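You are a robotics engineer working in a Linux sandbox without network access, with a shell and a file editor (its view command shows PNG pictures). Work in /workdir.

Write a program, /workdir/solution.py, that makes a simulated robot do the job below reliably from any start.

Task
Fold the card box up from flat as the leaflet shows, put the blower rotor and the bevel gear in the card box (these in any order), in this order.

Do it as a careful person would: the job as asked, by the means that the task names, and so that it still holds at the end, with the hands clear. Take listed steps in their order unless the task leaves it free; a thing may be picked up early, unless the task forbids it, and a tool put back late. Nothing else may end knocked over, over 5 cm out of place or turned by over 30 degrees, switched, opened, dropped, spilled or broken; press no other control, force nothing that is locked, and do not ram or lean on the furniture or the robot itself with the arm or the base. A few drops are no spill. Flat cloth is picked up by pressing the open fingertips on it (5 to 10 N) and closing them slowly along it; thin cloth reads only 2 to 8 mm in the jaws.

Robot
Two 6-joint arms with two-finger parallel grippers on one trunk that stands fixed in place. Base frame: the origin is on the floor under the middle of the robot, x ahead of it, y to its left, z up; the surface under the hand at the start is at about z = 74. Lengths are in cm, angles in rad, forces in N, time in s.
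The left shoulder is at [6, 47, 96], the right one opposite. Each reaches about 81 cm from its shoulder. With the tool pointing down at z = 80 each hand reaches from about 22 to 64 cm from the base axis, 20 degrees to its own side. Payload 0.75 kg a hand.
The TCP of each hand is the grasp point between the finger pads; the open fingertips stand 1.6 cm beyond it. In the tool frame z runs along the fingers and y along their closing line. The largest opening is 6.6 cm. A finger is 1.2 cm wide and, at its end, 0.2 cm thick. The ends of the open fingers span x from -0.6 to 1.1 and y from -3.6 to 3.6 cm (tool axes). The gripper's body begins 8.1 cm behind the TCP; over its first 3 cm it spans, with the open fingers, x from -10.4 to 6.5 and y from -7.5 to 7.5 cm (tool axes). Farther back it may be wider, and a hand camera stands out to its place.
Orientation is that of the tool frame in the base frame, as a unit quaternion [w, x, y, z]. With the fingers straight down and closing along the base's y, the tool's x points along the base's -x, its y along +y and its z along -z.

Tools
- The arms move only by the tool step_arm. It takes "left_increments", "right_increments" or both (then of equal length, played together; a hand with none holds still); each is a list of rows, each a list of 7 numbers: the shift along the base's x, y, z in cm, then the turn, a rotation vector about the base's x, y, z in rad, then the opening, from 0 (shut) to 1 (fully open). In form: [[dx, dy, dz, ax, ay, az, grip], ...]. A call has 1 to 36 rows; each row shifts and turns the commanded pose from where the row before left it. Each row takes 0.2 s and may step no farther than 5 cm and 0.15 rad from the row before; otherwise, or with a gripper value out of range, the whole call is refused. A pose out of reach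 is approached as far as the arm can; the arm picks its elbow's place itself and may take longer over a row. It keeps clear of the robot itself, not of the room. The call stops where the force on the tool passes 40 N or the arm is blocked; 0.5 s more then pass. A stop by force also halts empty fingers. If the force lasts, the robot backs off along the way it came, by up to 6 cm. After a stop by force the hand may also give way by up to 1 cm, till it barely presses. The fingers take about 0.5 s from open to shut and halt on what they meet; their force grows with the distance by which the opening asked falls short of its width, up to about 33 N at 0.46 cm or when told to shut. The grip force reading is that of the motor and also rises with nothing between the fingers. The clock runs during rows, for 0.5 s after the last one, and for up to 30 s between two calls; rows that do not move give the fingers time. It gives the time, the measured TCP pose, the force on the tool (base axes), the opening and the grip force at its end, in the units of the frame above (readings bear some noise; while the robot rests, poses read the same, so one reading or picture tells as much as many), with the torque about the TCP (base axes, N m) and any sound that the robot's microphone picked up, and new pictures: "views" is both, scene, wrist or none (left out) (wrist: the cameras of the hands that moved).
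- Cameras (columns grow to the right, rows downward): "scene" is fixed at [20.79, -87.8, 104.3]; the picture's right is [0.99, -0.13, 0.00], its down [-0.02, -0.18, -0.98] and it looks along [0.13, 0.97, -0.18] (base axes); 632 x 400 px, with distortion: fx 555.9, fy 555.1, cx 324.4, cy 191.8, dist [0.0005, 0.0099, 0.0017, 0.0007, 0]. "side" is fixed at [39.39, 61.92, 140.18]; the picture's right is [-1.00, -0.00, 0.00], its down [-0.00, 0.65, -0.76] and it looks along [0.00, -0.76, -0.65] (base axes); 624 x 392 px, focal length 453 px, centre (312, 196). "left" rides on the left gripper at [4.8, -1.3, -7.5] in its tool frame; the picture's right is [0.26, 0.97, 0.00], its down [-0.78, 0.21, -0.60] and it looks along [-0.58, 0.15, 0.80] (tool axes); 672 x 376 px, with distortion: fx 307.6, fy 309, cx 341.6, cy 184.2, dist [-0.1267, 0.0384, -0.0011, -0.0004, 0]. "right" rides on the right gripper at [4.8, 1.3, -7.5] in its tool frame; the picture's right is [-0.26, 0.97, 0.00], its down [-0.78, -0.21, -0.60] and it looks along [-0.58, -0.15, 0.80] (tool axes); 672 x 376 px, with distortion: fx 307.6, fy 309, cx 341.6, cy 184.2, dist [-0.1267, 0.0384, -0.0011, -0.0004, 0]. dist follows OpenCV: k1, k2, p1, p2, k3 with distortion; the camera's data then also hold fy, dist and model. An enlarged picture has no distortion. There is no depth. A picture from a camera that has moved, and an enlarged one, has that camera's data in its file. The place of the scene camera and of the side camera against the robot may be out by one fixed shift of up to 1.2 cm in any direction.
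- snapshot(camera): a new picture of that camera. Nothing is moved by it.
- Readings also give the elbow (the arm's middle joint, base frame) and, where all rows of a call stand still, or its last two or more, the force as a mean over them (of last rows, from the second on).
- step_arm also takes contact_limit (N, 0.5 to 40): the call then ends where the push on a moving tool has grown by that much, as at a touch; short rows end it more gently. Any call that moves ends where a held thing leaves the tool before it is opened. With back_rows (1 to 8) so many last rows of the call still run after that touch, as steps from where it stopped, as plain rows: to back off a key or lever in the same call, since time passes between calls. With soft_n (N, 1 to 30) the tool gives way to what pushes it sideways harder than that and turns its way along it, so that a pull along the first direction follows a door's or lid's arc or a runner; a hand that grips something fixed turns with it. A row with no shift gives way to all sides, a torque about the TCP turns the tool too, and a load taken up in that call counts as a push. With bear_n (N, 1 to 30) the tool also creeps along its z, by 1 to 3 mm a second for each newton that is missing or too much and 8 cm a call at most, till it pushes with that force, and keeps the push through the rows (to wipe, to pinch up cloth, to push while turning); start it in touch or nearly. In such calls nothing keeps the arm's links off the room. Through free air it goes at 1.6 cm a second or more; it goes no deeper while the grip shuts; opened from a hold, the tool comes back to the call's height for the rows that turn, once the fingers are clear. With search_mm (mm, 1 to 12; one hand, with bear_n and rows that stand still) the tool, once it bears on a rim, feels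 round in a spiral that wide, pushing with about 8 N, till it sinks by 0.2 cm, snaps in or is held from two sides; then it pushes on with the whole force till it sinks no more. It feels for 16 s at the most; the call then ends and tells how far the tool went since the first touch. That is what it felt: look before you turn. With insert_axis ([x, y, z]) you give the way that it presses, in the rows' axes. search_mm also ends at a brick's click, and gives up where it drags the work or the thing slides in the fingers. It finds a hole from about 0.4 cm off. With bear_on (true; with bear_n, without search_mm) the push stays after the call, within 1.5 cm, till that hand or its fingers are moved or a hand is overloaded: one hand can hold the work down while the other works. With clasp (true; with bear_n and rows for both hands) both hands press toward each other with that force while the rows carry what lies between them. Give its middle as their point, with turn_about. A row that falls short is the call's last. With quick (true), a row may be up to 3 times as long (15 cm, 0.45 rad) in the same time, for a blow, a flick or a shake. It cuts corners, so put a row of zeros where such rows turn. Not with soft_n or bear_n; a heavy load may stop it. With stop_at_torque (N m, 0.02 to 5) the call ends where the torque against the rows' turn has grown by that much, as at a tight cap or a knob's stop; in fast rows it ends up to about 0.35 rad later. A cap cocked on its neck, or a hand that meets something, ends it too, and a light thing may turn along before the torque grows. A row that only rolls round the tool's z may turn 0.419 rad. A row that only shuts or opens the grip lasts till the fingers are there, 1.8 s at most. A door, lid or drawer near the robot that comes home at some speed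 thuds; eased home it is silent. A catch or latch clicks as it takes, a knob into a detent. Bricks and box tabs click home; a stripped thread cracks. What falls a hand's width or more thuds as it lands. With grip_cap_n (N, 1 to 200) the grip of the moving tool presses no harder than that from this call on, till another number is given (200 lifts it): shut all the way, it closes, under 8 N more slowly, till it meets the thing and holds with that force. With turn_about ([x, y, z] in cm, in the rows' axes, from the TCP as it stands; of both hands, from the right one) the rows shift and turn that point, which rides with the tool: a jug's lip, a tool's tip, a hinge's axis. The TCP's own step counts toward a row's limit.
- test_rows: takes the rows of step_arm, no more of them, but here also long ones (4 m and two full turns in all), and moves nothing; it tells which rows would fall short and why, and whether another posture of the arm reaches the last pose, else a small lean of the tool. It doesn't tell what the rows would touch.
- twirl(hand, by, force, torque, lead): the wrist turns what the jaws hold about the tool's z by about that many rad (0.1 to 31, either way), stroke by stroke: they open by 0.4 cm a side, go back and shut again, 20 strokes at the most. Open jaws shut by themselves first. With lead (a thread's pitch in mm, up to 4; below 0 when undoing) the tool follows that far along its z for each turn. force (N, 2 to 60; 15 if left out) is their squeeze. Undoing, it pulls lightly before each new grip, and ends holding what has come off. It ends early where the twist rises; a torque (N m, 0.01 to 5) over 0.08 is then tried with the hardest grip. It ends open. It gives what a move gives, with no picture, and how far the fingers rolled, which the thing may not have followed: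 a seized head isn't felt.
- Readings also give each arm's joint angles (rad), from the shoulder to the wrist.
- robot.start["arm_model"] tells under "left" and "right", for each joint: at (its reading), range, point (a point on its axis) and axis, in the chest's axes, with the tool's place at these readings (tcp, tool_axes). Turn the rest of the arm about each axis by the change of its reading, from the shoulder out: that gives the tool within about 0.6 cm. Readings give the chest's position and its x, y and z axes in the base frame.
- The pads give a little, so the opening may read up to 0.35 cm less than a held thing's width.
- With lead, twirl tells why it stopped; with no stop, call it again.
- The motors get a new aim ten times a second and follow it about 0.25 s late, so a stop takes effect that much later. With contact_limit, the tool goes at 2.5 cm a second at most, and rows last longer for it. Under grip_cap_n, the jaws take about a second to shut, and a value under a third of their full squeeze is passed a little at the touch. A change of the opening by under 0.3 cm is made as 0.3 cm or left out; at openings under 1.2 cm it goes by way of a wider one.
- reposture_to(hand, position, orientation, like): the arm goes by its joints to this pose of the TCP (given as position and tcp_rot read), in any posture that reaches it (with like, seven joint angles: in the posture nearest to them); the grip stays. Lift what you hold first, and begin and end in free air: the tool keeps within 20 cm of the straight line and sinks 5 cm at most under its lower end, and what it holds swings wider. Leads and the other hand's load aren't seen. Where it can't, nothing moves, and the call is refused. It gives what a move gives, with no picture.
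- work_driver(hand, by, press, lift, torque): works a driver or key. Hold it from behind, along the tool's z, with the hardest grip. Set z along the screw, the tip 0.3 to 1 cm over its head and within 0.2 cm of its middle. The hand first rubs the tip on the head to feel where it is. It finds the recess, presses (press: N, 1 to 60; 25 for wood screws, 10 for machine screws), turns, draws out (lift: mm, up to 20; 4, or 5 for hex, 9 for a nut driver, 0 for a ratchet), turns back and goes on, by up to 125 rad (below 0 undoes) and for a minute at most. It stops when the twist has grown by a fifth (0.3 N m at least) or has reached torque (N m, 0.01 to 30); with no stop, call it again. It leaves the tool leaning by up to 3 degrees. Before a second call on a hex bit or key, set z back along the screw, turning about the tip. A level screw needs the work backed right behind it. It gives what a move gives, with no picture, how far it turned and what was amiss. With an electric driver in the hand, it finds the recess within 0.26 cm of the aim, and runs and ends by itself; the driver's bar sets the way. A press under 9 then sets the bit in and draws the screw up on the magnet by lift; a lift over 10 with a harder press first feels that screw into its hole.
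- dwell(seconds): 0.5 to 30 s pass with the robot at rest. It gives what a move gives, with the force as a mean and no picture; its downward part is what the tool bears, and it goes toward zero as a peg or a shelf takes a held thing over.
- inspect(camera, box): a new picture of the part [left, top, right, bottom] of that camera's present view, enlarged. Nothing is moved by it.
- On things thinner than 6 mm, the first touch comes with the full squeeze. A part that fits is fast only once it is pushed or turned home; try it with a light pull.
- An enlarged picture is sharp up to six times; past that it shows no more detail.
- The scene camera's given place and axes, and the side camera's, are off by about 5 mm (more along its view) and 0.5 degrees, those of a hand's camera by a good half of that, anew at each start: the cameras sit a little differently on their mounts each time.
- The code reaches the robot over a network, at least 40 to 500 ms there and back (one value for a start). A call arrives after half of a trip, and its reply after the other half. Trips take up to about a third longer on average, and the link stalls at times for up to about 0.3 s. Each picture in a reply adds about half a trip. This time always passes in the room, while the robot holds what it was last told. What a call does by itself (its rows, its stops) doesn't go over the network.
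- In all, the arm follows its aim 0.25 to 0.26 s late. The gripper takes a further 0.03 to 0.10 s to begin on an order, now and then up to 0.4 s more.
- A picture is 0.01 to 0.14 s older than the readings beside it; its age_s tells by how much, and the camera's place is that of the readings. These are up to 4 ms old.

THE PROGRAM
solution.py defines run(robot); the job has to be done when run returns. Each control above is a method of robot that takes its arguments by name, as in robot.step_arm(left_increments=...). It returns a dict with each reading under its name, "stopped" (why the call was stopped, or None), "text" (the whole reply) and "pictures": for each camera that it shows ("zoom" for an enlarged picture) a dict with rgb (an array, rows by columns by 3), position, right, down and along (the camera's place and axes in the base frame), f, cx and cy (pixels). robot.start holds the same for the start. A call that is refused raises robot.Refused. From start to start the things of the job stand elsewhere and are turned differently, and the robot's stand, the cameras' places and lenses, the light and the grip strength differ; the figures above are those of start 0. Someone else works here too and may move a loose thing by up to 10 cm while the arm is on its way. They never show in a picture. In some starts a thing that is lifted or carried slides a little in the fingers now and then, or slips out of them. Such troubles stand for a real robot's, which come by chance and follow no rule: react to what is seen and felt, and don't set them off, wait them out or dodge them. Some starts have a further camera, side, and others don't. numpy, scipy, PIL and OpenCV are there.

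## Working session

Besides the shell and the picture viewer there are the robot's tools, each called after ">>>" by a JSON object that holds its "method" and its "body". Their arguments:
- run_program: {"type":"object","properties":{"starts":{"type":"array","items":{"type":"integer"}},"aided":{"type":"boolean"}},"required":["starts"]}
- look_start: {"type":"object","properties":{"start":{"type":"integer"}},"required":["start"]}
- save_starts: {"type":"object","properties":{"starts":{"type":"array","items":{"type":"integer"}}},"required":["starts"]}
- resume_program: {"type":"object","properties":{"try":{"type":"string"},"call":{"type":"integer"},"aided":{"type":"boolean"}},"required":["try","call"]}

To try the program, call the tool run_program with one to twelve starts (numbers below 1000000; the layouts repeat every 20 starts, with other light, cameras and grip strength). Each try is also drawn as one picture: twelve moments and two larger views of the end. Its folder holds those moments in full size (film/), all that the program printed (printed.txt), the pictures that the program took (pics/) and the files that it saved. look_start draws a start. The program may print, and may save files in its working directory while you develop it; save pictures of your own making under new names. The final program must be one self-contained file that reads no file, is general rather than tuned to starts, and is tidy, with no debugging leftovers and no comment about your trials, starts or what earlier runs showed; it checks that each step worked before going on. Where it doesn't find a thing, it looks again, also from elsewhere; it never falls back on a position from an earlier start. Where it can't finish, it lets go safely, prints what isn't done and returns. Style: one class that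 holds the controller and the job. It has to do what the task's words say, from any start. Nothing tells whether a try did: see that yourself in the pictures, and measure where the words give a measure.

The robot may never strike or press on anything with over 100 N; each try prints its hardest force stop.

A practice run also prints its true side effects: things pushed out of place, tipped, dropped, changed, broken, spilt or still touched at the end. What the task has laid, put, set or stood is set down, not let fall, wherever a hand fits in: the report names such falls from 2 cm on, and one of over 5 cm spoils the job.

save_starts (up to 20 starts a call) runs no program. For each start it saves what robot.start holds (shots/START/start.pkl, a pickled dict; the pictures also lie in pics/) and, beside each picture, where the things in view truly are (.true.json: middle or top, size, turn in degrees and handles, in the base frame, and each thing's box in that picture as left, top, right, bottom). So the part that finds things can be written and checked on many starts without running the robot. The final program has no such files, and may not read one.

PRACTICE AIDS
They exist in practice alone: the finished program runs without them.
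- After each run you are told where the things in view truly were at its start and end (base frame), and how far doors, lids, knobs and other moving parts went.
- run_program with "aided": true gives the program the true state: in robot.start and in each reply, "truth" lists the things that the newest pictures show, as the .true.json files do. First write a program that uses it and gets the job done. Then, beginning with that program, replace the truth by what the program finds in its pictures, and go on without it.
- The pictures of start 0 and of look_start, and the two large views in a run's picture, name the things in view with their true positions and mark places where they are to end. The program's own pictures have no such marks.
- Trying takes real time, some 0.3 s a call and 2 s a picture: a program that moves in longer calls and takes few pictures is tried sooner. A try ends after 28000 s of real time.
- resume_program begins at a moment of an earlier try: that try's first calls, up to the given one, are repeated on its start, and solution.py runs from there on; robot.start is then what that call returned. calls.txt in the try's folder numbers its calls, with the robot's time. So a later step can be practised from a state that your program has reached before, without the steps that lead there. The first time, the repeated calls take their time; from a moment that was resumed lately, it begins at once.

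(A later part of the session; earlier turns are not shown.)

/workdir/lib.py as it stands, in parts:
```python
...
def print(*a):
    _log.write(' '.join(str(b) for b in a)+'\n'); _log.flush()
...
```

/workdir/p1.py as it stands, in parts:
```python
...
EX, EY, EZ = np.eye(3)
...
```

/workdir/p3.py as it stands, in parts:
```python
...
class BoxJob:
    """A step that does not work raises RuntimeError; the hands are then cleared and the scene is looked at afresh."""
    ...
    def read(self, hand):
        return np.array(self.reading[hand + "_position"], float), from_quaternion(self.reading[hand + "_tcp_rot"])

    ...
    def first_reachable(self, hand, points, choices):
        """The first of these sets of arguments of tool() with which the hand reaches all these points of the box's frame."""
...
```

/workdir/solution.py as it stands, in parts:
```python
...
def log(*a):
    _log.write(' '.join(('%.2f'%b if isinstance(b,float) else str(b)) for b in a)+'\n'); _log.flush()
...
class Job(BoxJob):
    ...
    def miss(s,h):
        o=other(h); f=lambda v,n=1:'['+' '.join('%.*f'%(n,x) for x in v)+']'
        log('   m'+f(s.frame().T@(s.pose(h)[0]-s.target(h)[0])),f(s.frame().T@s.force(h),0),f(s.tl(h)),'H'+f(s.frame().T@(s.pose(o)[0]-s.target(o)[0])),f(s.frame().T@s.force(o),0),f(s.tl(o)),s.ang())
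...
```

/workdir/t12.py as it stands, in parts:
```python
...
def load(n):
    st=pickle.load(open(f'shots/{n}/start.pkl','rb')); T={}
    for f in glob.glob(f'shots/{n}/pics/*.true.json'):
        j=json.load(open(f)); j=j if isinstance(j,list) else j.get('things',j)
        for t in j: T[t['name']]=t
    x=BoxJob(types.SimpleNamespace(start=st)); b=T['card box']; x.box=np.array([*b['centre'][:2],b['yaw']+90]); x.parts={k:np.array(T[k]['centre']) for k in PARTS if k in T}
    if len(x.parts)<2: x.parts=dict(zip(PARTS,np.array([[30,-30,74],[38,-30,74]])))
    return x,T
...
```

```bash
cd /workdir && grep -n "joint 2" -B14 -A8 runs/096_start61/log.txt | cut -c1-220 | head -90; python3 - <<'P'
import pickle,numpy as np
np.set_printoptions(precision=2,suppress=True,linewidth=200)
import glob
for k in (18,19,20,23,24,25,26):
    d,c,start,p=pickle.load(open(f'runs/096_start61/state_{k}.pkl','rb'))
    print(k,c,d['reading']['right_joint angles'],d['reading']['right_position'],d['reading']['right_elbow'])
print(start['arm_model']['right']['range'], start['chest position'])
P
grep -l "joint 2 at" runs/09*/log.txt
```

```text
188-   m[-0.2 -0.4 0.2] [3 11 2] [-0.2 -10.1 2.7] H[-0.0 0.0 -0.0] [0 -0 7] [6.3 3.1 3.3] F86 B88 rf90 lf85 rb90 lb82 Ro89 Rt98 Ri63 box[31.4 13.   1. ] t0
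189- shut t528 r [  0.3 -10.6   1.7] F [ 1. -2.  8.] op 0.8/29 | F86 B88 rf90 lf85 rb90 lb82 Ro90 Rt72 Ri109 box[31.6 13.3  1. ] t0
190-  # ['heard: click, click']
191- down t530 r [  0.2 -10.6   1.3] F [ 2.  5. 15.] op 0.9/11 | F86 B88 rf90 lf85 rb90 lb82 Ro90 Rt80 Ri100 box[31.6 13.3  1. ] t0
192- look48 r 25+229/48 box [-0.1  0.2 -0.8] dz 0.16 w [ 4.   2.9 -2.7] F86 B86 rf90 lf84 rb93 lb85 Ro91 Rt85 Ri95
193- axes right (-90, 0, -4)
194- top t546 r [  0.1 -10.3   6.8] F [ 6.  9. 18.] op 0.0/22 | F86 B88 rf90 lf85 rb90 lb82 Ro90 Rt90 Ri89 box[31.6 13.3  1. ] t0
195- top t548 r [  0.1 -10.3   6.8] F [ 4.  6. 22.] op 0.0/23 | F86 B88 rf90 lf85 rb90 lb82 Ro90 Rt90 Ri89 box[31.6 13.3  1. ] t0
196- top t549 r [  0.1 -10.3   6.8] F [ 6. 10. 24.] op 0.0/23 | F86 B88 rf90 lf85 rb90 lb82 Ro90 Rt90 Ri89 box[31.6 13.2  1. ] t0
197- top t550 r [  0.1 -10.3   6.8] F [ 9. 15. 30.] op 0.0/22 | F86 B88 rf90 lf85 rb90 lb82 Ro90 Rt92 Ri88 box[31.6 13.2  1. ] t0
198-STEP 18 crease_flap 1 call 290 t552 | F86 B88 rf90 lf85 rb90 lb82 Ro90 Rt93 Ri86 box[31.5 13.2  1. ] t0
199- axes right (-90, 1, -22)
200- look49 r 10+122/80 box [-0.3  0.6 -1.5] dz 0.03 w [ 4.   2.4 -2.7] F86 B85 rf90 lf84 rb90 lb85 Ro90 Rt85 Ri95
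201- pinched t563 r [ 6.9 -3.   3. ] F [1. 2. 2.] op 0.2/29 | F86 B88 rf90 lf85 rb90 lb82 Ro90 Rt93 Ri86 box[31.4 13.2  1. ] t0
202:  # ['right hand out of reach, approached as far as the arm can: row 2 (row 2: joint 2 at its end (1 is at the shoulder); short by 0.8 cm and 0.0 rad)']
203-FAILED RuntimeError('a pose was out of reach') ['crease_flap:1092', 'carry:932', 'move:664'] F86 B88 rf90 lf85 rb90 lb82 Ro90 Rt93 Ri86 box[31.9 13.2  1. ] t1
204- pic 50
205-STEP 19 survey  call 298 t564 | F86 B88 rf90 lf85 rb90 lb82 Ro90 Rt93 Ri86 box[31.9 13.2  1. ] t1
206- look51 l 22+123/161 22+139/161 22+139/160 box [1.1 0.5 0.6] dz -0.04 w [-6.7  2.5  2.4] F83 B86 rf90 lf90 rb90 lb78 Ro91 Rt85 Ri95
207- look52 l 23+159/185 23+140/134 27+154/144 box [ 1.2 -0.1  2.6] dz 0.07 w [-4.7  2.2  2.4] F82 B86 rf90 lf84 rb90 lb85 Ro91 Rt85 Ri95
208- look53 r 60+215/28 box [ 1.2 -0.1  2.6] dz 0.00 w [ 2.5 -0.7 -2.9] F82 B86 rf90 lf84 rb90 lb85 Ro91 Rt85 Ri95
209- look54 r 1850+-10/0 box [ 1.2 -0.1  2.6] dz 0.03 w [ 4.   2.4 -2.7] F82 B86 rf90 lf84 rb90 lb85 Ro91 Rt85 Ri95
210- part blower rotor 0.95 [25.67 -8.02 74.  ] [25.7, -8.5, 75.7]
--
241- top t676 l [-0.1 10.2  6.6] F [ 3.  0. 21.] op 0.0/23 | F86 B89 rf90 lf90 rb90 lb90 Ro90 Rt93 Ri86 Lo90 Lt87 Li92 box[33.2 12.   0. ] t0
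242- top t677 l [-0.1 10.3  6.6] F [ 2. -2. 25.] op 0.0/22 | F86 B89 rf90 lf90 rb90 lb90 Ro90 Rt93 Ri86 Lo90 Lt88 Li92 box[33.2 12.   0. ] t0
243- top t678 l [-0.1 10.3  6.6] F [ 4. -3. 28.] op 0.0/23 | F86 B89 rf90 lf90 rb90 lb90 Ro90 Rt93 Ri86 Lo90 Lt88 Li91 box[33.2 12.   0. ] t0
244-STEP 22 pick_part blower rotor call 353 t680 | F86 B89 rf90 lf90 rb90 lb90 Ro90 Rt93 Ri86 Lo90 Lt88 Li91 box[33.1 12.   1. ] t0
245- INJ shift [-0.16  5.57  0.  ]
246- axes right (-90, 0, -27)
247- axes right (-90, 0, -27, 90)
248- part blower rotor 0.98 [25.57 -8.46 74.  ] [25.7, -8.5, 75.7]
249- part blower rotor 0.98 [25.73 -8.79 74.  ] [25.7, -8.5, 75.7]
250- touch [-0.12  0.12  0.64] t698 r [ -8.3 -21.1   0.6] F [-1. -2. 10.] op 6.0/0 | F86 B89 rf90 lf90 rb90 lb90 Ro90 Rt93 Ri86 Lo90 Lt88 Li91 box[33.1 12.   1. ] t0
251- gripped [-0.04 -0.03  0.65] t702 r [ -8.2 -21.2   0.7] F [1. 3. 0.] op 4.3/19 | F86 B89 rf90 lf90 rb90 lb90 Ro90 Rt93 Ri86 Lo90 Lt88 Li91 box[33.1 12.   1. ] t0
252- pic 65
253-STEP 23 place_part blower rotor call 366 t703 | F86 B89 rf90 lf90 rb90 lb90 Ro90 Rt93 Ri86 Lo90 Lt88 Li91 box[33.1 12.   1. ] t0
254- INJ drop 1.12 [ 0.98 -9.75 12.  ]
255:  # ['right hand out of reach, approached as far as the arm can: row 8 (row 8: joint 2 at its end (1 is at the shoulder); short by 1.5 cm and 0.0 rad)']
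256-FAILED RuntimeError('a pose was out of reach') ['place_part:1464', 'travel:696', 'move:664'] F86 B89 rf90 lf90 rb90 lb90 Ro90 Rt93 Ri86 Lo90 Lt88 Li91 box[33.1 12.   1. ] t0
257- pic 66
258-STEP 24 survey  call 368 t706 | F86 B89 rf90 lf90 rb90 lb90 Ro90 Rt93 Ri86 Lo90 Lt88 Li91 box[33.1 12.   1. ] t0
259:  # ['right hand out of reach, approached as far as the arm can: row 4 (row 4: joint 2 at its end (1 is at the shoulder); short by 2.3 cm and 0.017 rad)']
260-FAILED RuntimeError('a pose was out of reach') ['survey:792', 'clear_hands:775', 'move:664'] F86 B89 rf90 lf90 rb90 lb90 Ro90 Rt93 Ri86 Lo90 Lt88 Li91 box[33.1 12.   1. ] t0
261- pic 67
262-STEP 25 survey  call 370 t708 | F86 B89 rf90 lf90 rb90 lb90 Ro90 Rt93 Ri86 Lo90 Lt88 Li91 box[33.1 12.   1. ] t0
263- look68 l 15+119/109 15+129/107 15+136/109 box [1.1 0.5 2.3] dz 0.17 w [-5.5  2.5  2.9] F84 B86 rf90 lf90 rb90 lb90 Ro91 Rt85 Ri95 Lo91 Lt85 Li95
264- look69 l 21+145/130 21+156/126 21+164/129 box [1.4 0.4 1.7] dz 0.16 w [-5.3  2.7  3. ] F82 B86 rf90 lf90 rb90 lb90 Ro91 Rt85 Ri95 Lo89 Lt85 Li95
265- look70 r 43+57/53 box [1.4 0.4 1.7] dz 0.12 w [ 4.  -1.3 -2.8] F82 B86 rf90 lf90 rb90 lb90 Ro91 Rt85 Ri95 Lo89 Lt85 Li95
266- look71 r 73+99/33 box [1.4 0.4 1.7] dz 0.09 w [ 3.4 -0.9 -3. ] F82 B86 rf90 lf90 rb90 lb90 Ro91 Rt85 Ri95 Lo89 Lt85 Li95
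267- part bevel gear 0.86 [ 31.03 -15.36  74.  ] [30.1, -15.8, 75.6]
18 290 [1.121, 0.812, 0.0, 0.906, -0.045, 1.408, 2.642] [31.07, 2.9, 87.98] [17.21, -23.7, 112.29]
19 298 [1.004, 1.243, 0.0, 0.407, 0.164, 1.225, 2.492] [38.57, 9.91, 78.62] [22.3, -21.4, 100.0]
20 306 [0.628, 0.012, 0.0, 1.754, 0.112, 1.676, 0.588] [28.85, -27.69, 101.13] [11.1, -43.29, 125.9]
23 366 [0.937, 0.749, 0.0, 1.44, 0.309, 1.304, 0.77] [26.71, -8.95, 78.55] [20.7, -26.99, 113.92]
24 368 [0.934, 1.194, 0.0, 0.239, 0.33, 2.014, 0.995] [33.23, -0.4, 87.55] [23.9, -22.79, 101.49]
25 370 [0.932, 1.216, 0.0, 0.218, 0.339, 2.025, 1.012] [33.12, -0.43, 86.91] [24.0, -22.69, 100.8]
26 378 [0.792, 0.054, 0.0, 1.689, 0.169, 1.665, 0.744] [26.03, -21.91, 101.49] [11.31, -41.59, 125.59]
[[-3.05433, 3.05433], [-1.81514, 1.22173], [0.0, 0.0], [0.03491, 3.10669], [-3.05433, 3.05433], [-1.8326, 2.19911], [-3.05433, 3.05433]] [-0.01, 0.0, 96.0]
runs/096_start61/log.txt
```

```bash
cd /workdir && cat t12.py | head -30; cat > t36.py <<'P'
import pickle,types,numpy as np
src=open('p1.py').read()+open('p2.py').read()+open('p3.py').read()
src='\n'.join(l for l in src.split('\n') if not l.endswith('#D'))
exec(src)
d,c,start,p=pickle.load(open('runs/096_start61/state_18.pkl','rb'))
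x=BoxJob.__new__(BoxJob); x.__dict__.update(d); x.robot=types.SimpleNamespace(start=start)
for bx in (32.5,39):
  for y in (6,10,13,16,19,22,24):
    x.box=np.array([bx,y,0.]); out=[]
    for side in (1,-1):
      for res in (0,1.0):
        s=-1; spot=np.array([6.85*side,3.5*s,3.2])
        try: out.append(x.first_reachable('right',[spot-res*s*EY,spot+9*EZ],[(90*s,side,l*s) for l in range(18,35,4)])[2])
        except RuntimeError: out.append(None)
    print(bx,y,out)
P
python3 t36.py
```

```text
import pickle,json,glob,numpy as np,types,sys
src=''.join(open(f).read() for f in('p1.py','p2.py','p3.py'))
G={'log':lambda *a:None}; exec(src,G); globals().update(G)
np.set_printoptions(precision=1,suppress=True,linewidth=200,legacy='1.25')
def load(n):
    st=pickle.load(open(f'shots/{n}/start.pkl','rb')); T={}
    for f in glob.glob(f'shots/{n}/pics/*.true.json'):
        j=json.load(open(f)); j=j if isinstance(j,list) else j.get('things',j)
        for t in j: T[t['name']]=t
    x=BoxJob(types.SimpleNamespace(start=st)); b=T['card box']; x.box=np.array([*b['centre'][:2],b['yaw']+90]); x.parts={k:np.array(T[k]['centre']) for k in PARTS if k in T}
    if len(x.parts)<2: x.parts=dict(zip(PARTS,np.array([[30,-30,74],[38,-30,74]])))
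    return x,T
if __name__=='__main__':
  for n in range(20):
    x,T=load(n); t=T.get('order tray',{})
    print(n,t.get('centre'),t.get('yaw'),[T.get(k,{}).get('centre') for k in PARTS],[round(x.station(a)[1],1) for a in (29,31,33,35,37,38.5,40)])
  x,T=load(1)
  for side in (1,-1):
    for bx in ((29,31,33,35) if side>0 else (36,37,38.5)):
      for hd in (-10,0,10):
        out=[]
        for lean in (20,28,36,40):
            best=0
            for cy in np.arange(10,30,.5):
                x.box=np.array([bx,cy,hd]); end=-1; index=ear(side,end)
                arc=lambda a:x.on_panel(index,[8.2*side,(10.5+4.6)*end,0],{index:a,wall(side):85})
                ax=x.tool((102-lean)*end,-12*side,lean*end,(lean-12)*end)
                if all(x.reaches('right',x.world(p),ax) for p in (arc(90),arc(136))): best=cy
                elif best: break
            out.append(best)
32.5 6 [-18, -18, -18, -18]
32.5 10 [-18, -18, -18, -18]
32.5 13 [-22, -26, -18, -18]
32.5 16 [-34, None, -18, -18]
32.5 19 [None, None, -22, -22]
32.5 22 [None, None, -30, -34]
32.5 24 [None, None, None, None]
39 6 [-18, -22, -18, -18]
39 10 [-30, -34, -18, -18]
39 13 [None, None, -18, -18]
39 16 [None, None, -18, -22]
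39 19 [None, None, -30, -30]
39 22 [None, None, None, None]
39 24 [None, None, None, None]
```

```bash
cd /workdir && cat > final.sh <<'E'
#!/bin/bash
cd /workdir; cat p1.py p2.py p3.py | grep -v '#D$' > solution.py; python3 -m py_compile solution.py; python3 -m pyflakes solution.py; grep -n "log(\|self.show\|self.miss(\|self.T\b\|open(\|global " solution.py; wc -l solution.py; md5sum solution.py; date
E
chmod +x final.sh; ./final.sh; cp solution.py final_097.bak; sed -n 145,156p solution.py; sed -n 405,416p solution.py
```

```text
345:    shades = [np.log(view.light[v, u][card & (panel == index)]) for index in range(13)]
1320 solution.py
56627d9b09b13e34891efe86b32a312e  solution.py
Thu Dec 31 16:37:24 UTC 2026
        enter, leave = entries.max(1), np.where(slope >= 0, reach, np.inf).min(1)
        hit = (enter < leave) & (enter > 0) & (enter < depth)
        if index == 0:
            spot = (start + way * np.where(hit, enter, 0)[:, None])[:, :2]
            hit &= ~(abs(abs(spot) - SLOTS[-1]) < SLOT_HALF).all(1)
        label[hit], depth[hit], panel[hit] = planes[entries.argmax(1), 4][hit], enter[hit], index
    return label, depth, panel


# ---- Pictures ----

RADII = (40, 30, 20, 14, 10, 6, 4, 3)
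            place = place + seen - on_level(view, middle_of(model), 1.5) * [1, 1, 0]
        shared = cv2.intersectConvexConvex(hull, model)[0]
        left, top, width, height = cv2.boundingRect(contour)
        cloth = view.teal[max(top - 4, 0):top + height + 4, max(left - 4, 0):left + width + 4].mean()
        score = shared / (cv2.contourArea(hull) + cv2.contourArea(model) - shared) - cloth
        if score > best[0]:
            best = score, place + TABLE * EZ
    return best


# ---- The robot and the job ----
python3.13: No module named pyflakes
```

>>> {"method": "run_program", "body": {"starts": [100,101,102,103,104,105,106,107,108,109,110,111]}}

```text
start 100: the program ran to its end; ended at 666 s after 350 calls; force stops 0; side effects: none; picture: runs/097_start100/film.png
truly, at the start (base frame, cm): card box middle [35.4, 0.5, 74.1], turned -54.0 degrees; blower rotor middle [32.0, -25.2, 75.7], turned -102.0 degrees; card box inside top [35.7, 0.7, 74.3], turned -54.0 degrees; bevel gear middle [39.9, -26.9, 75.6], turned -102.0 degrees; card box back wall middle [43.3, 6.3, 74.1], turned to 0.0 degrees (shut 90.0, open 0.0); card box front wall middle [27.5, -5.3, 74.1], turned to 0.0 degrees (shut 90.0, open 0.0); card box left outer wall middle [27.1, 11.8, 74.1], turned to 0.0 degrees (shut 90.0, open 0.0); order tray middle [35.9, -26.0, 74.6], turned -102.0 degrees; card box right outer wall middle [43.7, -10.8, 74.1], turned to 0.0 degrees (shut 90.0, open 0.0); card box left back ear middle [35.2, 17.1, 74.1], turned to 0.0 degrees (shut 90.0, open 0.0); card box left front ear middle [19.6, 5.7, 74.1], turned to 0.0 degrees (shut 90.0, open 0.0); card box left wall top middle [25.0, 14.6, 74.1], turned to 0.0 degrees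 (shut 90.0, open 0.0); card box right back ear middle [51.2, -4.7, 74.1], turned to 0.0 degrees (shut 90.0, open 0.0); card box right front ear middle [35.5, -16.1, 74.1], turned to 0.0 degrees (shut 90.0, open 0.0); card box right wall top middle [45.7, -13.6, 74.1], turned to 0.0 degrees (shut 90.0, open 0.0); card box left inner wall middle [23.0, 17.4, 74.1], turned to 0.0 degrees (shut 90.0, open 0.0)
truly, at the end (base frame, cm): card box middle [31.7, 5.7, 74.1], turned -88.0 degrees; blower rotor middle [31.9, 7.3, 75.6], turned -103.0 degrees; card box inside top [32.1, 5.7, 74.3], turned -88.0 degrees; bevel gear middle [31.8, 1.7, 75.5], turned -101.0 degrees; card box left wall top middle [31.4, 16.2, 80.5], turned to 87.0 degrees (shut 90.0, open 0.0); card box left outer wall middle [31.4, 16.6, 77.3], turned to 89.5 degrees (shut 90.0, open 0.0); card box left inner wall middle [31.4, 15.9, 77.4], turned to 92.3 degrees (shut 90.0, open 0.0); card box left front ear middle [27.5, 16.1, 77.4], turned to 89.5 degrees (shut 90.0, open 0.0); card box left back ear middle [35.2, 16.4, 77.3], turned to 89.6 degrees (shut 90.0, open 0.0); order tray middle [34.7, -26.1, 74.6], turned -103.0 degrees; card box right wall top middle [32.1, -4.8, 80.5], turned to 87.5 degrees (shut 90.0, open 0.0); card box right outer wall middle [32.1, -5.1, 77.3], turned to 89.5 degrees (shut 90.0, open 0.0); card box right front ear middle [28.2, -4.9, 77.4], turned to 89.5 degrees (shut 90.0, open 0.0); card box right inner wall middle [32.1, -4.4, 77.4], turned to 91.8 degrees (shut 90.0, open 0.0); card box front wall middle [24.9, 5.5, 77.3], turned to 85.9 degrees (shut 90.0, open 0.0); card box right back ear middle [35.9, -4.7, 77.3], turned to 89.6 degrees (shut 90.0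, open 0.0)
truly, parts that move: card box back wall turns from 90 (shut) to 0 (open) degrees: 0 at the start, 0 to 147.9 on the way, 87.3 at the end; card box front wall turns from 90 (shut) to 0 (open) degrees: 0 at the start, 0 to 139 on the way, 85.9 at the end; card box left outer wall turns from 90 (shut) to 0 (open) degrees: 0 at the start, -0.3 to 90.4 on the way, 89.5 at the end; card box right outer wall turns from 90 (shut) to 0 (open) degrees: 0 at the start, 0 to 90.5 on the way, 89.5 at the end; card box left back ear turns from 90 (shut) to 0 (open) degrees: 0 at the start, -31.7 to 151.5 on the way, 89.6 at the end; card box left front ear turns from 90 (shut) to 0 (open) degrees: 0 at the start, -8.6 to 147.3 on the way, 89.5 at the end; card box left wall top turns from 90 (shut) to 0 (open) degrees: 0 at the start, 0 to 97.9 on the way, 87 at the end; card box right back ear turns from 90 (shut) to 0 (open) degrees: 0 at the start, -31.7 to 156.8 on the way, 89.6 at the end
The box is folded and both parts are in it.

start 101: the program ran to its end; ended at 708 s after 371 calls; force stops 0; side effects: none; picture: runs/097_start101/film.png
truly, at the start (base frame, cm): card box middle [38.7, 23.0, 74.1], turned -101.0 degrees; blower rotor middle [25.9, -7.7, 75.7], turned -149.0 degrees; card box inside top [39.1, 22.9, 74.3], turned -101.0 degrees; bevel gear middle [30.0, -14.5, 75.6], turned -149.0 degrees; order tray middle [28.0, -11.1, 74.6], turned -149.0 degrees; card box left wall top middle [42.1, 40.1, 74.1], turned to 0.0 degrees (shut 90.0, open 0.0); card box left inner wall middle [42.7, 43.5, 74.1], turned to 0.0 degrees (shut 90.0, open 0.0); card box left outer wall middle [41.4, 36.7, 74.1], turned to 0.0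 degrees (shut 90.0, open 0.0); card box right inner wall middle [34.8, 2.4, 74.1], turned to 0.0 degrees (shut 90.0, open 0.0); card box right wall top middle [35.4, 5.8, 74.1], turned to 0.0 degrees (shut 90.0, open 0.0); card box left back ear middle [50.8, 34.4, 74.1], turned to 0.0 degrees (shut 90.0, open 0.0); card box left front ear middle [31.8, 38.0, 74.1], turned to 0.0 degrees (shut 90.0, open 0.0); card box right outer wall middle [36.1, 9.2, 74.1], turned to 0.0 degrees (shut 90.0, open 0.0); card box right front ear middle [26.7, 11.6, 74.1], turned to 0.0 degrees (shut 90.0, open 0.0); card box right back ear middle [45.7, 7.9, 74.1], turned to 0.0 degrees (shut 90.0, open 0.0); card box back wall middle [48.4, 21.1, 74.1], turned to 0.0 degrees (shut 90.0, open 0.0)
truly, at the end (base frame, cm): card box middle [31.8, 11.2, 74.1], turned -92.0 degrees; blower rotor middle [31.9, 13.7, 75.6], turned 122.0 degrees; card box inside top [32.2, 11.2, 74.3], turned -92.0 degrees; bevel gear middle [31.8, 7.5, 75.5], turned -142.0 degrees; card box left wall top middle [32.2, 21.8, 80.5], turned to 87.0 degrees (shut 90.0, open 0.0); card box left front ear middle [28.4, 21.9, 77.4], turned to 89.5 degrees (shut 90.0, open 0.0); card box left outer wall middle [32.2, 22.1, 77.3], turned to 89.5 degrees (shut 90.0, open 0.0); card box left inner wall middle [32.2, 21.4, 77.4], turned to 92.4 degrees (shut 90.0, open 0.0); card box left back ear middle [36.0, 21.6, 77.3], turned to 89.6 degrees (shut 90.0, open 0.0); card box front wall middle [24.9, 11.5, 77.3], turned to 86.1 degrees (shut 90.0, open 0.0); card box back wall middle [38.6, 11.0, 77.3], turned to 87.9 degrees (shut 90.0, open 0.0); order tray middle [28.6, -12.3, 74.6], turned -146.0 degrees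; folded teal t-shirt middle [52.2, -25.0, 79.2], turned -90.0 degrees; card box right wall top middle [31.4, 0.7, 80.5], turned to 87.7 degrees (shut 90.0, open 0.0); folded teal t-shirt middle [53.3, -25.1, 77.1], turned -89.0 degrees; card box right inner wall middle [31.4, 1.1, 77.4], turned to 91.6 degrees (shut 90.0, open 0.0)
truly, parts that move: card box left wall top turns from 90 (shut) to 0 (open) degrees: 0 at the start, 0 to 99.6 on the way, 87 at the end; card box left inner wall turns from 90 (shut) to 0 (open) degrees: 0 at the start, 0 to 107.8 on the way, 92.4 at the end; card box left outer wall turns from 90 (shut) to 0 (open) degrees: 0 at the start, 0 to 90.4 on the way, 89.5 at the end; card box right inner wall turns from 90 (shut) to 0 (open) degrees: 0 at the start, 0 to 109.2 on the way, 91.6 at the end; card box right wall top turns from 90 (shut) to 0 (open) degrees: 0 at the start, 0 to 98.5 on the way, 87.7 at the end; card box left back ear turns from 90 (shut) to 0 (open) degrees: 0 at the start, -0.9 to 127 on the way, 89.6 at the end; card box left front ear turns from 90 (shut) to 0 (open) degrees: 0 at the start, -27.9 to 143.7 on the way, 89.5 at the end; card box right outer wall turns from 90 (shut) to 0 (open) degrees: 0 at the start, 0 to 90.5 on the way, 89.5 at the end
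The box is folded and both parts are in it.

start 102: the program ran to its end; ended at 670 s after 350 calls; force stops 0; side effects: none; picture: runs/097_start102/film.png
truly, at the start (base frame, cm): card box middle [41.0, 17.5, 74.1], turned -110.0 degrees; blower rotor middle [34.1, -12.5, 75.7], turned -86.0 degrees; card box inside top [41.3, 17.3, 74.3], turned -110.0 degrees; bevel gear middle [42.1, -11.8, 75.6], turned -86.0 degrees; card box left front ear middle [36.5, 33.4, 74.1], turned to 0.0 degrees (shut 90.0, open 0.0); card box left outer wall middle [45.8, 30.6, 74.1], turned to 0.0 degrees (shut 90.0, open 0.0); card box front wall middle [31.7, 20.8, 74.1], turned to 0.0 degrees (shut 90.0, open 0.0); card box left wall top middle [46.9, 33.9, 74.1], turned to 0.0 degrees (shut 90.0, open 0.0); card box left inner wall middle [48.1, 37.1, 74.1], turned to 0.0 degrees (shut 90.0, open 0.0); card box left back ear middle [54.7, 26.8, 74.1], turned to 0.0 degrees (shut 90.0, open 0.0); card box back wall middle [50.2, 14.1, 74.1], turned to 0.0 degrees (shut 90.0, open 0.0); card box right inner wall middle [33.8, -2.2, 74.1], turned to 0.0 degrees (shut 90.0, open 0.0); card box right wall top middle [35.0, 1.0, 74.1], turned to 0.0 degrees (shut 90.0, open 0.0); order tray middle [38.1, -12.2, 74.6], turned -86.0 degrees; card box right outer wall middle [36.2, 4.3, 74.1], turned to 0.0 degrees (shut 90.0, open 0.0); card box right front ear middle [27.3, 8.1, 74.1], turned to 0.0 degrees (shut 90.0, open 0.0)
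truly, at the end (base frame, cm): card box middle [32.5, 5.9, 74.1], turned -90.0 degrees; blower rotor middle [32.3, 7.5, 75.6], turned -84.0 degrees; card box inside top [32.9, 5.9, 74.3], turned -90.0 degrees; bevel gear middle [32.3, 2.4, 75.5], turned -90.0 degrees; card box left wall top middle [32.5, 16.4, 80.5], turned to 86.9 degrees (shut 90.0, open 0.0); card box left outer wall middle [32.5, 16.8, 77.3], turned to 89.5 degrees (shut 90.0, open 0.0); card box left front ear middle [28.7, 16.4, 77.3], turned to 89.6 degrees (shut 90.0, open 0.0); card box left inner wall middle [32.5, 16.1, 77.4], turned to 92.5 degrees (shut 90.0, open 0.0); card box left back ear middle [36.3, 16.4, 77.3], turned to 89.6 degrees (shut 90.0, open 0.0); card box right wall top middle [32.4, -4.6, 80.5], turned to 87.2 degrees (shut 90.0, open 0.0); order tray middle [39.9, -12.0, 74.6], turned -85.0 degrees; card box right outer wall middle [32.4, -4.9, 77.3], turned to 89.5 degrees (shut 90.0, open 0.0); card box right front ear middle [28.6, -4.6, 77.3], turned to 89.6 degrees (shut 90.0, open 0.0); card box front wall middle [25.7, 5.9, 77.3], turned to 87.2 degrees (shut 90.0, open 0.0); card box right inner wall middle [32.4, -4.2, 77.4], turned to 92.2 degrees (shut 90.0, open 0.0); card box right back ear middle [36.2, -4.6, 77.3], turned to 89.6 degrees (shut 90.0, open 0.0)
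truly, parts that move: card box left front ear turns from 90 (shut) to 0 (open) degrees: 0 at the start, -29.4 to 147.2 on the way, 89.6 at the end; card box left outer wall turns from 90 (shut) to 0 (open) degrees: 0 at the start, 0 to 90.4 on the way, 89.5 at the end; card box front wall turns from 90 (shut) to 0 (open) degrees: 0 at the start, 0 to 147.4 on the way, 87.2 at the end; card box left wall top turns from 90 (shut) to 0 (open) degrees: 0 at the start, 0 to 99.7 on the way, 86.9 at the end; card box left inner wall turns from 90 (shut) to 0 (open) degrees: 0 at the start, 0 to 106.4 on the way, 92.5 at the end; card box left back ear turns from 90 (shut) to 0 (open) degrees: 0 at the start, -27 to 153.3 on the way, 89.6 at the end; card box back wall turns from 90 (shut) to 0 (open) degrees: 0 at the start, 0 to 146.1 on the way, 88.2 at the end; card box right inner wall turns from 90 (shut) to 0 (open) degrees: 0 at the start, 0 to 109 on the way, 92.2 at the end
The box is folded and both parts are in it.

start 103: the program ran to its end; ended at 617 s after 351 calls; force stops 0; side effects: none; picture: runs/097_start103/film.png
truly, at the start (base frame, cm): card box middle [26.0, 19.8, 74.1], turned -66.0 degrees; blower rotor middle [25.2, -20.2, 75.7], turned -3.0 degrees; card box inside top [26.4, 19.9, 74.3], turned -66.0 degrees; bevel gear middle [25.6, -12.2, 75.6], turned -3.0 degrees; card box back wall middle [35.0, 23.8, 74.1], turned to 0.0 degrees (shut 90.0, open 0.0); order tray middle [25.4, -16.2, 74.6], turned -3.0 degrees; card box right inner wall middle [34.6, 0.7, 74.1], turned to 0.0 degrees (shut 90.0, open 0.0); card box right back ear middle [40.3, 11.4, 74.1], turned to 0.0 degrees (shut 90.0, open 0.0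); card box left back ear middle [29.3, 36.0, 74.1], turned to 0.0 degrees (shut 90.0, open 0.0); card box right front ear middle [22.7, 3.5, 74.1], turned to 0.0 degrees (shut 90.0, open 0.0); card box right wall top middle [33.2, 3.8, 74.1], turned to 0.0 degrees (shut 90.0, open 0.0); card box right outer wall middle [31.7, 7.0, 74.1], turned to 0.0 degrees (shut 90.0, open 0.0); card box left outer wall middle [20.3, 32.5, 74.1], turned to 0.0 degrees (shut 90.0, open 0.0); box leaflet middle [63.5, 19.4, 87.3], turned -107.0 degrees; card box front wall middle [17.0, 15.7, 74.1], turned to 0.0 degrees (shut 90.0, open 0.0); card box left wall top middle [18.8, 35.7, 74.1], turned to 0.0 degrees (shut 90.0, open 0.0)
truly, at the end (base frame, cm): card box middle [32.8, 5.2, 74.1], turned -91.0 degrees; blower rotor middle [32.6, 7.2, 75.6], turned -98.0 degrees; card box inside top [33.2, 5.2, 74.3], turned -91.0 degrees; bevel gear middle [32.7, 1.8, 75.5], turned -89.0 degrees; card box left wall top middle [32.9, 15.8, 80.5], turned to 86.9 degrees (shut 90.0, open 0.0); card box left outer wall middle [32.9, 16.1, 77.3], turned to 89.5 degrees (shut 90.0, open 0.0); card box left inner wall middle [32.9, 15.4, 77.4], turned to 92.4 degrees (shut 90.0, open 0.0); card box left back ear middle [36.7, 15.7, 77.3], turned to 89.6 degrees (shut 90.0, open 0.0); order tray middle [25.2, -18.7, 74.6], turned -4.0 degrees; card box right wall top middle [32.6, -5.3, 80.5], turned to 90.1 degrees (shut 90.0, open 0.0); folded teal t-shirt middle [52.2, -30.0, 79.2], turned -90.0 degrees; card box right outer wall middle [32.6, -5.6, 77.3], turned to 89.5 degrees (shut 90.0, open 0.0); card box right front ear middle [28.8, -5.2, 77.3], turned to 89.6 degrees (shut 90.0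, open 0.0); card box right inner wall middle [32.6, -4.9, 77.3], turned to 89.2 degrees (shut 90.0, open 0.0); card box right back ear middle [36.4, -5.3, 77.3], turned to 89.6 degrees (shut 90.0, open 0.0); card box front wall middle [26.0, 5.3, 77.3], turned to 87.3 degrees (shut 90.0, open 0.0)
truly, parts that move: card box back wall turns from 90 (shut) to 0 (open) degrees: 0 at the start, 0 to 146.9 on the way, 87.5 at the end; card box right inner wall turns from 90 (shut) to 0 (open) degrees: 0 at the start, -0.1 to 110 on the way, 89.2 at the end; card box right back ear turns from 90 (shut) to 0 (open) degrees: 0 at the start, -27.9 to 152.5 on the way, 89.6 at the end; card box left back ear turns from 90 (shut) to 0 (open) degrees: 0 at the start, -27.9 to 149.2 on the way, 89.6 at the end; card box right front ear turns from 90 (shut) to 0 (open) degrees: 0 at the start, -26.7 to 157.8 on the way, 89.6 at the end; card box right wall top turns from 90 (shut) to 0 (open) degrees: 0 at the start, 0 to 98.6 on the way, 90.1 at the end; card box right outer wall turns from 90 (shut) to 0 (open) degrees: 0 at the start, 0 to 90.5 on the way, 89.5 at the end; card box left outer wall turns from 90 (shut) to 0 (open) degrees: 0 at the start, 0 to 90.4 on the way, 89.5 at the end
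The box is folded and both parts are in it.

start 104: the program ran to its end; ended at 608 s after 379 calls; force stops 0; side effects: none; picture: runs/097_start104/film.png
truly, at the start (base frame, cm): card box middle [30.8, 16.9, 74.1], turned -103.0 degrees; blower rotor middle [26.4, -15.3, 75.7], turned -105.0 degrees; card box inside top [31.2, 16.8, 74.3], turned -103.0 degrees; bevel gear middle [34.2, -17.4, 75.6], turned -105.0 degrees; card box back wall middle [40.3, 14.6, 74.1], turned to 0.0 degrees (shut 90.0, open 0.0); card box left back ear middle [43.3, 27.8, 74.1], turned to 0.0 degrees (shut 90.0, open 0.0); card box left outer wall middle [34.0, 30.5, 74.1], turned to 0.0 degrees (shut 90.0, open 0.0); card box left wall top middle [34.8, 33.9, 74.1], turned to 0.0 degrees (shut 90.0, open 0.0); order tray middle [30.3, -16.3, 74.6], turned -105.0 degrees; box leaflet middle [61.3, 18.8, 87.3], turned -105.0 degrees; card box front wall middle [21.2, 19.1, 74.1], turned to 0.0 degrees (shut 90.0, open 0.0); card box left inner wall middle [35.6, 37.2, 74.1], turned to 0.0 degrees (shut 90.0, open 0.0); card box left front ear middle [24.4, 32.2, 74.1], turned to 0.0 degrees (shut 90.0, open 0.0); card box right inner wall middle [26.0, -3.5, 74.1], turned to 0.0 degrees (shut 90.0, open 0.0); card box right back ear middle [37.1, 1.5, 74.1], turned to 0.0 degrees (shut 90.0, open 0.0); card box right outer wall middle [27.6, 3.2, 74.1], turned to 0.0 degrees (shut 90.0, open 0.0)
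truly, at the end (base frame, cm): card box middle [32.1, 6.3, 74.1], turned -90.0 degrees; blower rotor middle [31.7, 7.9, 75.6], turned 165.0 degrees; card box inside top [32.5, 6.3, 74.3], turned -90.0 degrees; bevel gear middle [32.0, 2.6, 75.5], turned -104.0 degrees; card box left wall top middle [32.2, 16.8, 80.5], turned to 89.4 degrees (shut 90.0, open 0.0); card box left outer wall middle [32.2, 17.1, 77.3], turned to 89.5 degrees (shut 90.0, open 0.0); card box left front ear middle [28.4, 16.8, 77.3], turned to 89.6 degrees (shut 90.0, open 0.0); card box left inner wall middle [32.2, 16.4, 77.4], turned to 90.0 degrees (shut 90.0, open 0.0); card box left back ear middle [36.0, 16.7, 77.3], turned to 89.6 degrees (shut 90.0, open 0.0); order tray middle [30.8, -17.0, 74.6], turned -103.0 degrees; card box right wall top middle [32.0, -4.3, 80.5], turned to 88.7 degrees (shut 90.0, open 0.0); folded teal t-shirt middle [52.2, -30.0, 79.2], turned -90.0 degrees; card box front wall middle [25.3, 6.3, 77.3], turned to 86.8 degrees (shut 90.0, open 0.0); card box right outer wall middle [32.0, -4.6, 77.3], turned to 89.5 degrees (shut 90.0, open 0.0); card box back wall middle [38.9, 6.2, 77.3], turned to 88.1 degrees (shut 90.0, open 0.0); card box right inner wall middle [32.0, -3.9, 77.4], turned to 90.6 degrees (shut 90.0, open 0.0)
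truly, parts that move: card box back wall turns from 90 (shut) to 0 (open) degrees: 0 at the start, 0 to 141.5 on the way, 88.1 at the end; card box left back ear turns from 90 (shut) to 0 (open) degrees: 0 at the start, -13.7 to 149.7 on the way, 89.6 at the end; card box left outer wall turns from 90 (shut) to 0 (open) degrees: 0 at the start, 0 to 90.4 on the way, 89.5 at the end; card box left wall top turns from 90 (shut) to 0 (open) degrees: 0 at the start, 0 to 98.6 on the way, 89.4 at the end; card box front wall turns from 90 (shut) to 0 (open) degrees: 0 at the start, 0 to 146.8 on the way, 86.8 at the end; card box left inner wall turns from 90 (shut) to 0 (open) degrees: 0 at the start, 0 to 107.4 on the way, 90 at the end; card box left front ear turns from 90 (shut) to 0 (open) degrees: 0 at the start, -27.9 to 148.3 on the way, 89.6 at the end; card box right inner wall turns from 90 (shut) to 0 (open) degrees: 0 at the start, 0 to 110 on the way, 90.6 at the end
The box is folded and both parts are in it.

start 105: the program ran to its end; ended at 640 s after 379 calls; force stops 0; side effects: none; picture: runs/097_start105/film.png
truly, at the start (base frame, cm): card box middle [42.6, 13.8, 74.1], turned -64.0 degrees; blower rotor middle [39.5, -24.9, 75.7], turned -79.0 degrees; card box inside top [43.0, 14.0, 74.3], turned -64.0 degrees; bevel gear middle [47.4, -23.4, 75.6], turned -79.0 degrees; card box left outer wall middle [36.4, 26.4, 74.1], turned to 0.0 degrees (shut 90.0, open 0.0); card box front wall middle [33.8, 9.5, 74.1], turned to 0.0 degrees (shut 90.0, open 0.0); card box left front ear middle [28.0, 21.6, 74.1], turned to 0.0 degrees (shut 90.0, open 0.0); card box left wall top middle [34.9, 29.5, 74.1], turned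 to 0.0 degrees (shut 90.0, open 0.0); card box back wall middle [51.4, 18.1, 74.1], turned to 0.0 degrees (shut 90.0, open 0.0); card box left back ear middle [45.3, 30.2, 74.1], turned to 0.0 degrees (shut 90.0, open 0.0); card box left inner wall middle [33.4, 32.6, 74.1], turned to 0.0 degrees (shut 90.0, open 0.0); card box right outer wall middle [48.8, 1.2, 74.1], turned to 0.0 degrees (shut 90.0, open 0.0); card box right front ear middle [39.9, -2.6, 74.1], turned to 0.0 degrees (shut 90.0, open 0.0); card box right back ear middle [57.2, 6.0, 74.1], turned to 0.0 degrees (shut 90.0, open 0.0); order tray middle [43.5, -24.1, 74.6], turned -79.0 degrees; card box right wall top middle [50.3, -1.9, 74.1], turned to 0.0 degrees (shut 90.0, open 0.0)
truly, at the end (base frame, cm): card box middle [32.1, 6.0, 74.1], turned -94.0 degrees; blower rotor middle [31.5, 7.8, 75.6], turned -79.0 degrees; card box inside top [32.5, 6.0, 74.3], turned -94.0 degrees; bevel gear middle [31.0, 2.0, 75.5], turned -82.0 degrees; card box left wall top middle [32.9, 16.5, 80.5], turned to 86.9 degrees (shut 90.0, open 0.0); card box left front ear middle [29.0, 16.8, 77.3], turned to 89.6 degrees (shut 90.0, open 0.0); card box left outer wall middle [32.9, 16.8, 77.3], turned to 89.5 degrees (shut 90.0, open 0.0); card box left inner wall middle [32.8, 16.1, 77.4], turned to 92.5 degrees (shut 90.0, open 0.0); card box left back ear middle [36.6, 16.2, 77.3], turned to 89.6 degrees (shut 90.0, open 0.0); order tray middle [41.9, -24.0, 74.6], turned -79.0 degrees; card box right wall top middle [31.4, -4.5, 80.5], turned to 90.3 degrees (shut 90.0, open 0.0); card box front wall middle [25.3, 6.5, 77.3], turned to 86.6 degrees (shut 90.0, open 0.0); card box right outer wall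 middle [31.4, -4.8, 77.3], turned to 89.5 degrees (shut 90.0, open 0.0); card box back wall middle [38.9, 5.5, 77.3], turned to 87.5 degrees (shut 90.0, open 0.0); card box right back ear middle [35.2, -4.7, 77.3], turned to 89.6 degrees (shut 90.0, open 0.0); card box right inner wall middle [31.4, -4.1, 77.3], turned to 89.0 degrees (shut 90.0, open 0.0)
truly, parts that move: card box left outer wall turns from 90 (shut) to 0 (open) degrees: 0 at the start, 0 to 90.4 on the way, 89.5 at the end; card box front wall turns from 90 (shut) to 0 (open) degrees: 0 at the start, 0 to 145.5 on the way, 86.6 at the end; card box left front ear turns from 90 (shut) to 0 (open) degrees: 0 at the start, -25.4 to 150.8 on the way, 89.6 at the end; card box left wall top turns from 90 (shut) to 0 (open) degrees: 0 at the start, 0 to 98.3 on the way, 86.9 at the end; card box back wall turns from 90 (shut) to 0 (open) degrees: 0 at the start, 0 to 145.8 on the way, 87.5 at the end; card box left back ear turns from 90 (shut) to 0 (open) degrees: 0 at the start, -26.2 to 150 on the way, 89.6 at the end; card box left inner wall turns from 90 (shut) to 0 (open) degrees: 0 at the start, -0.1 to 109.1 on the way, 92.5 at the end; card box right outer wall turns from 90 (shut) to 0 (open) degrees: 0 at the start, 0 to 90.5 on the way, 89.5 at the end
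The box is folded and both parts are in it.

start 106: the program ran to its end; ended at 286 s after 258 calls; force stops 0; side effects: none; picture: runs/097_start106/film.png
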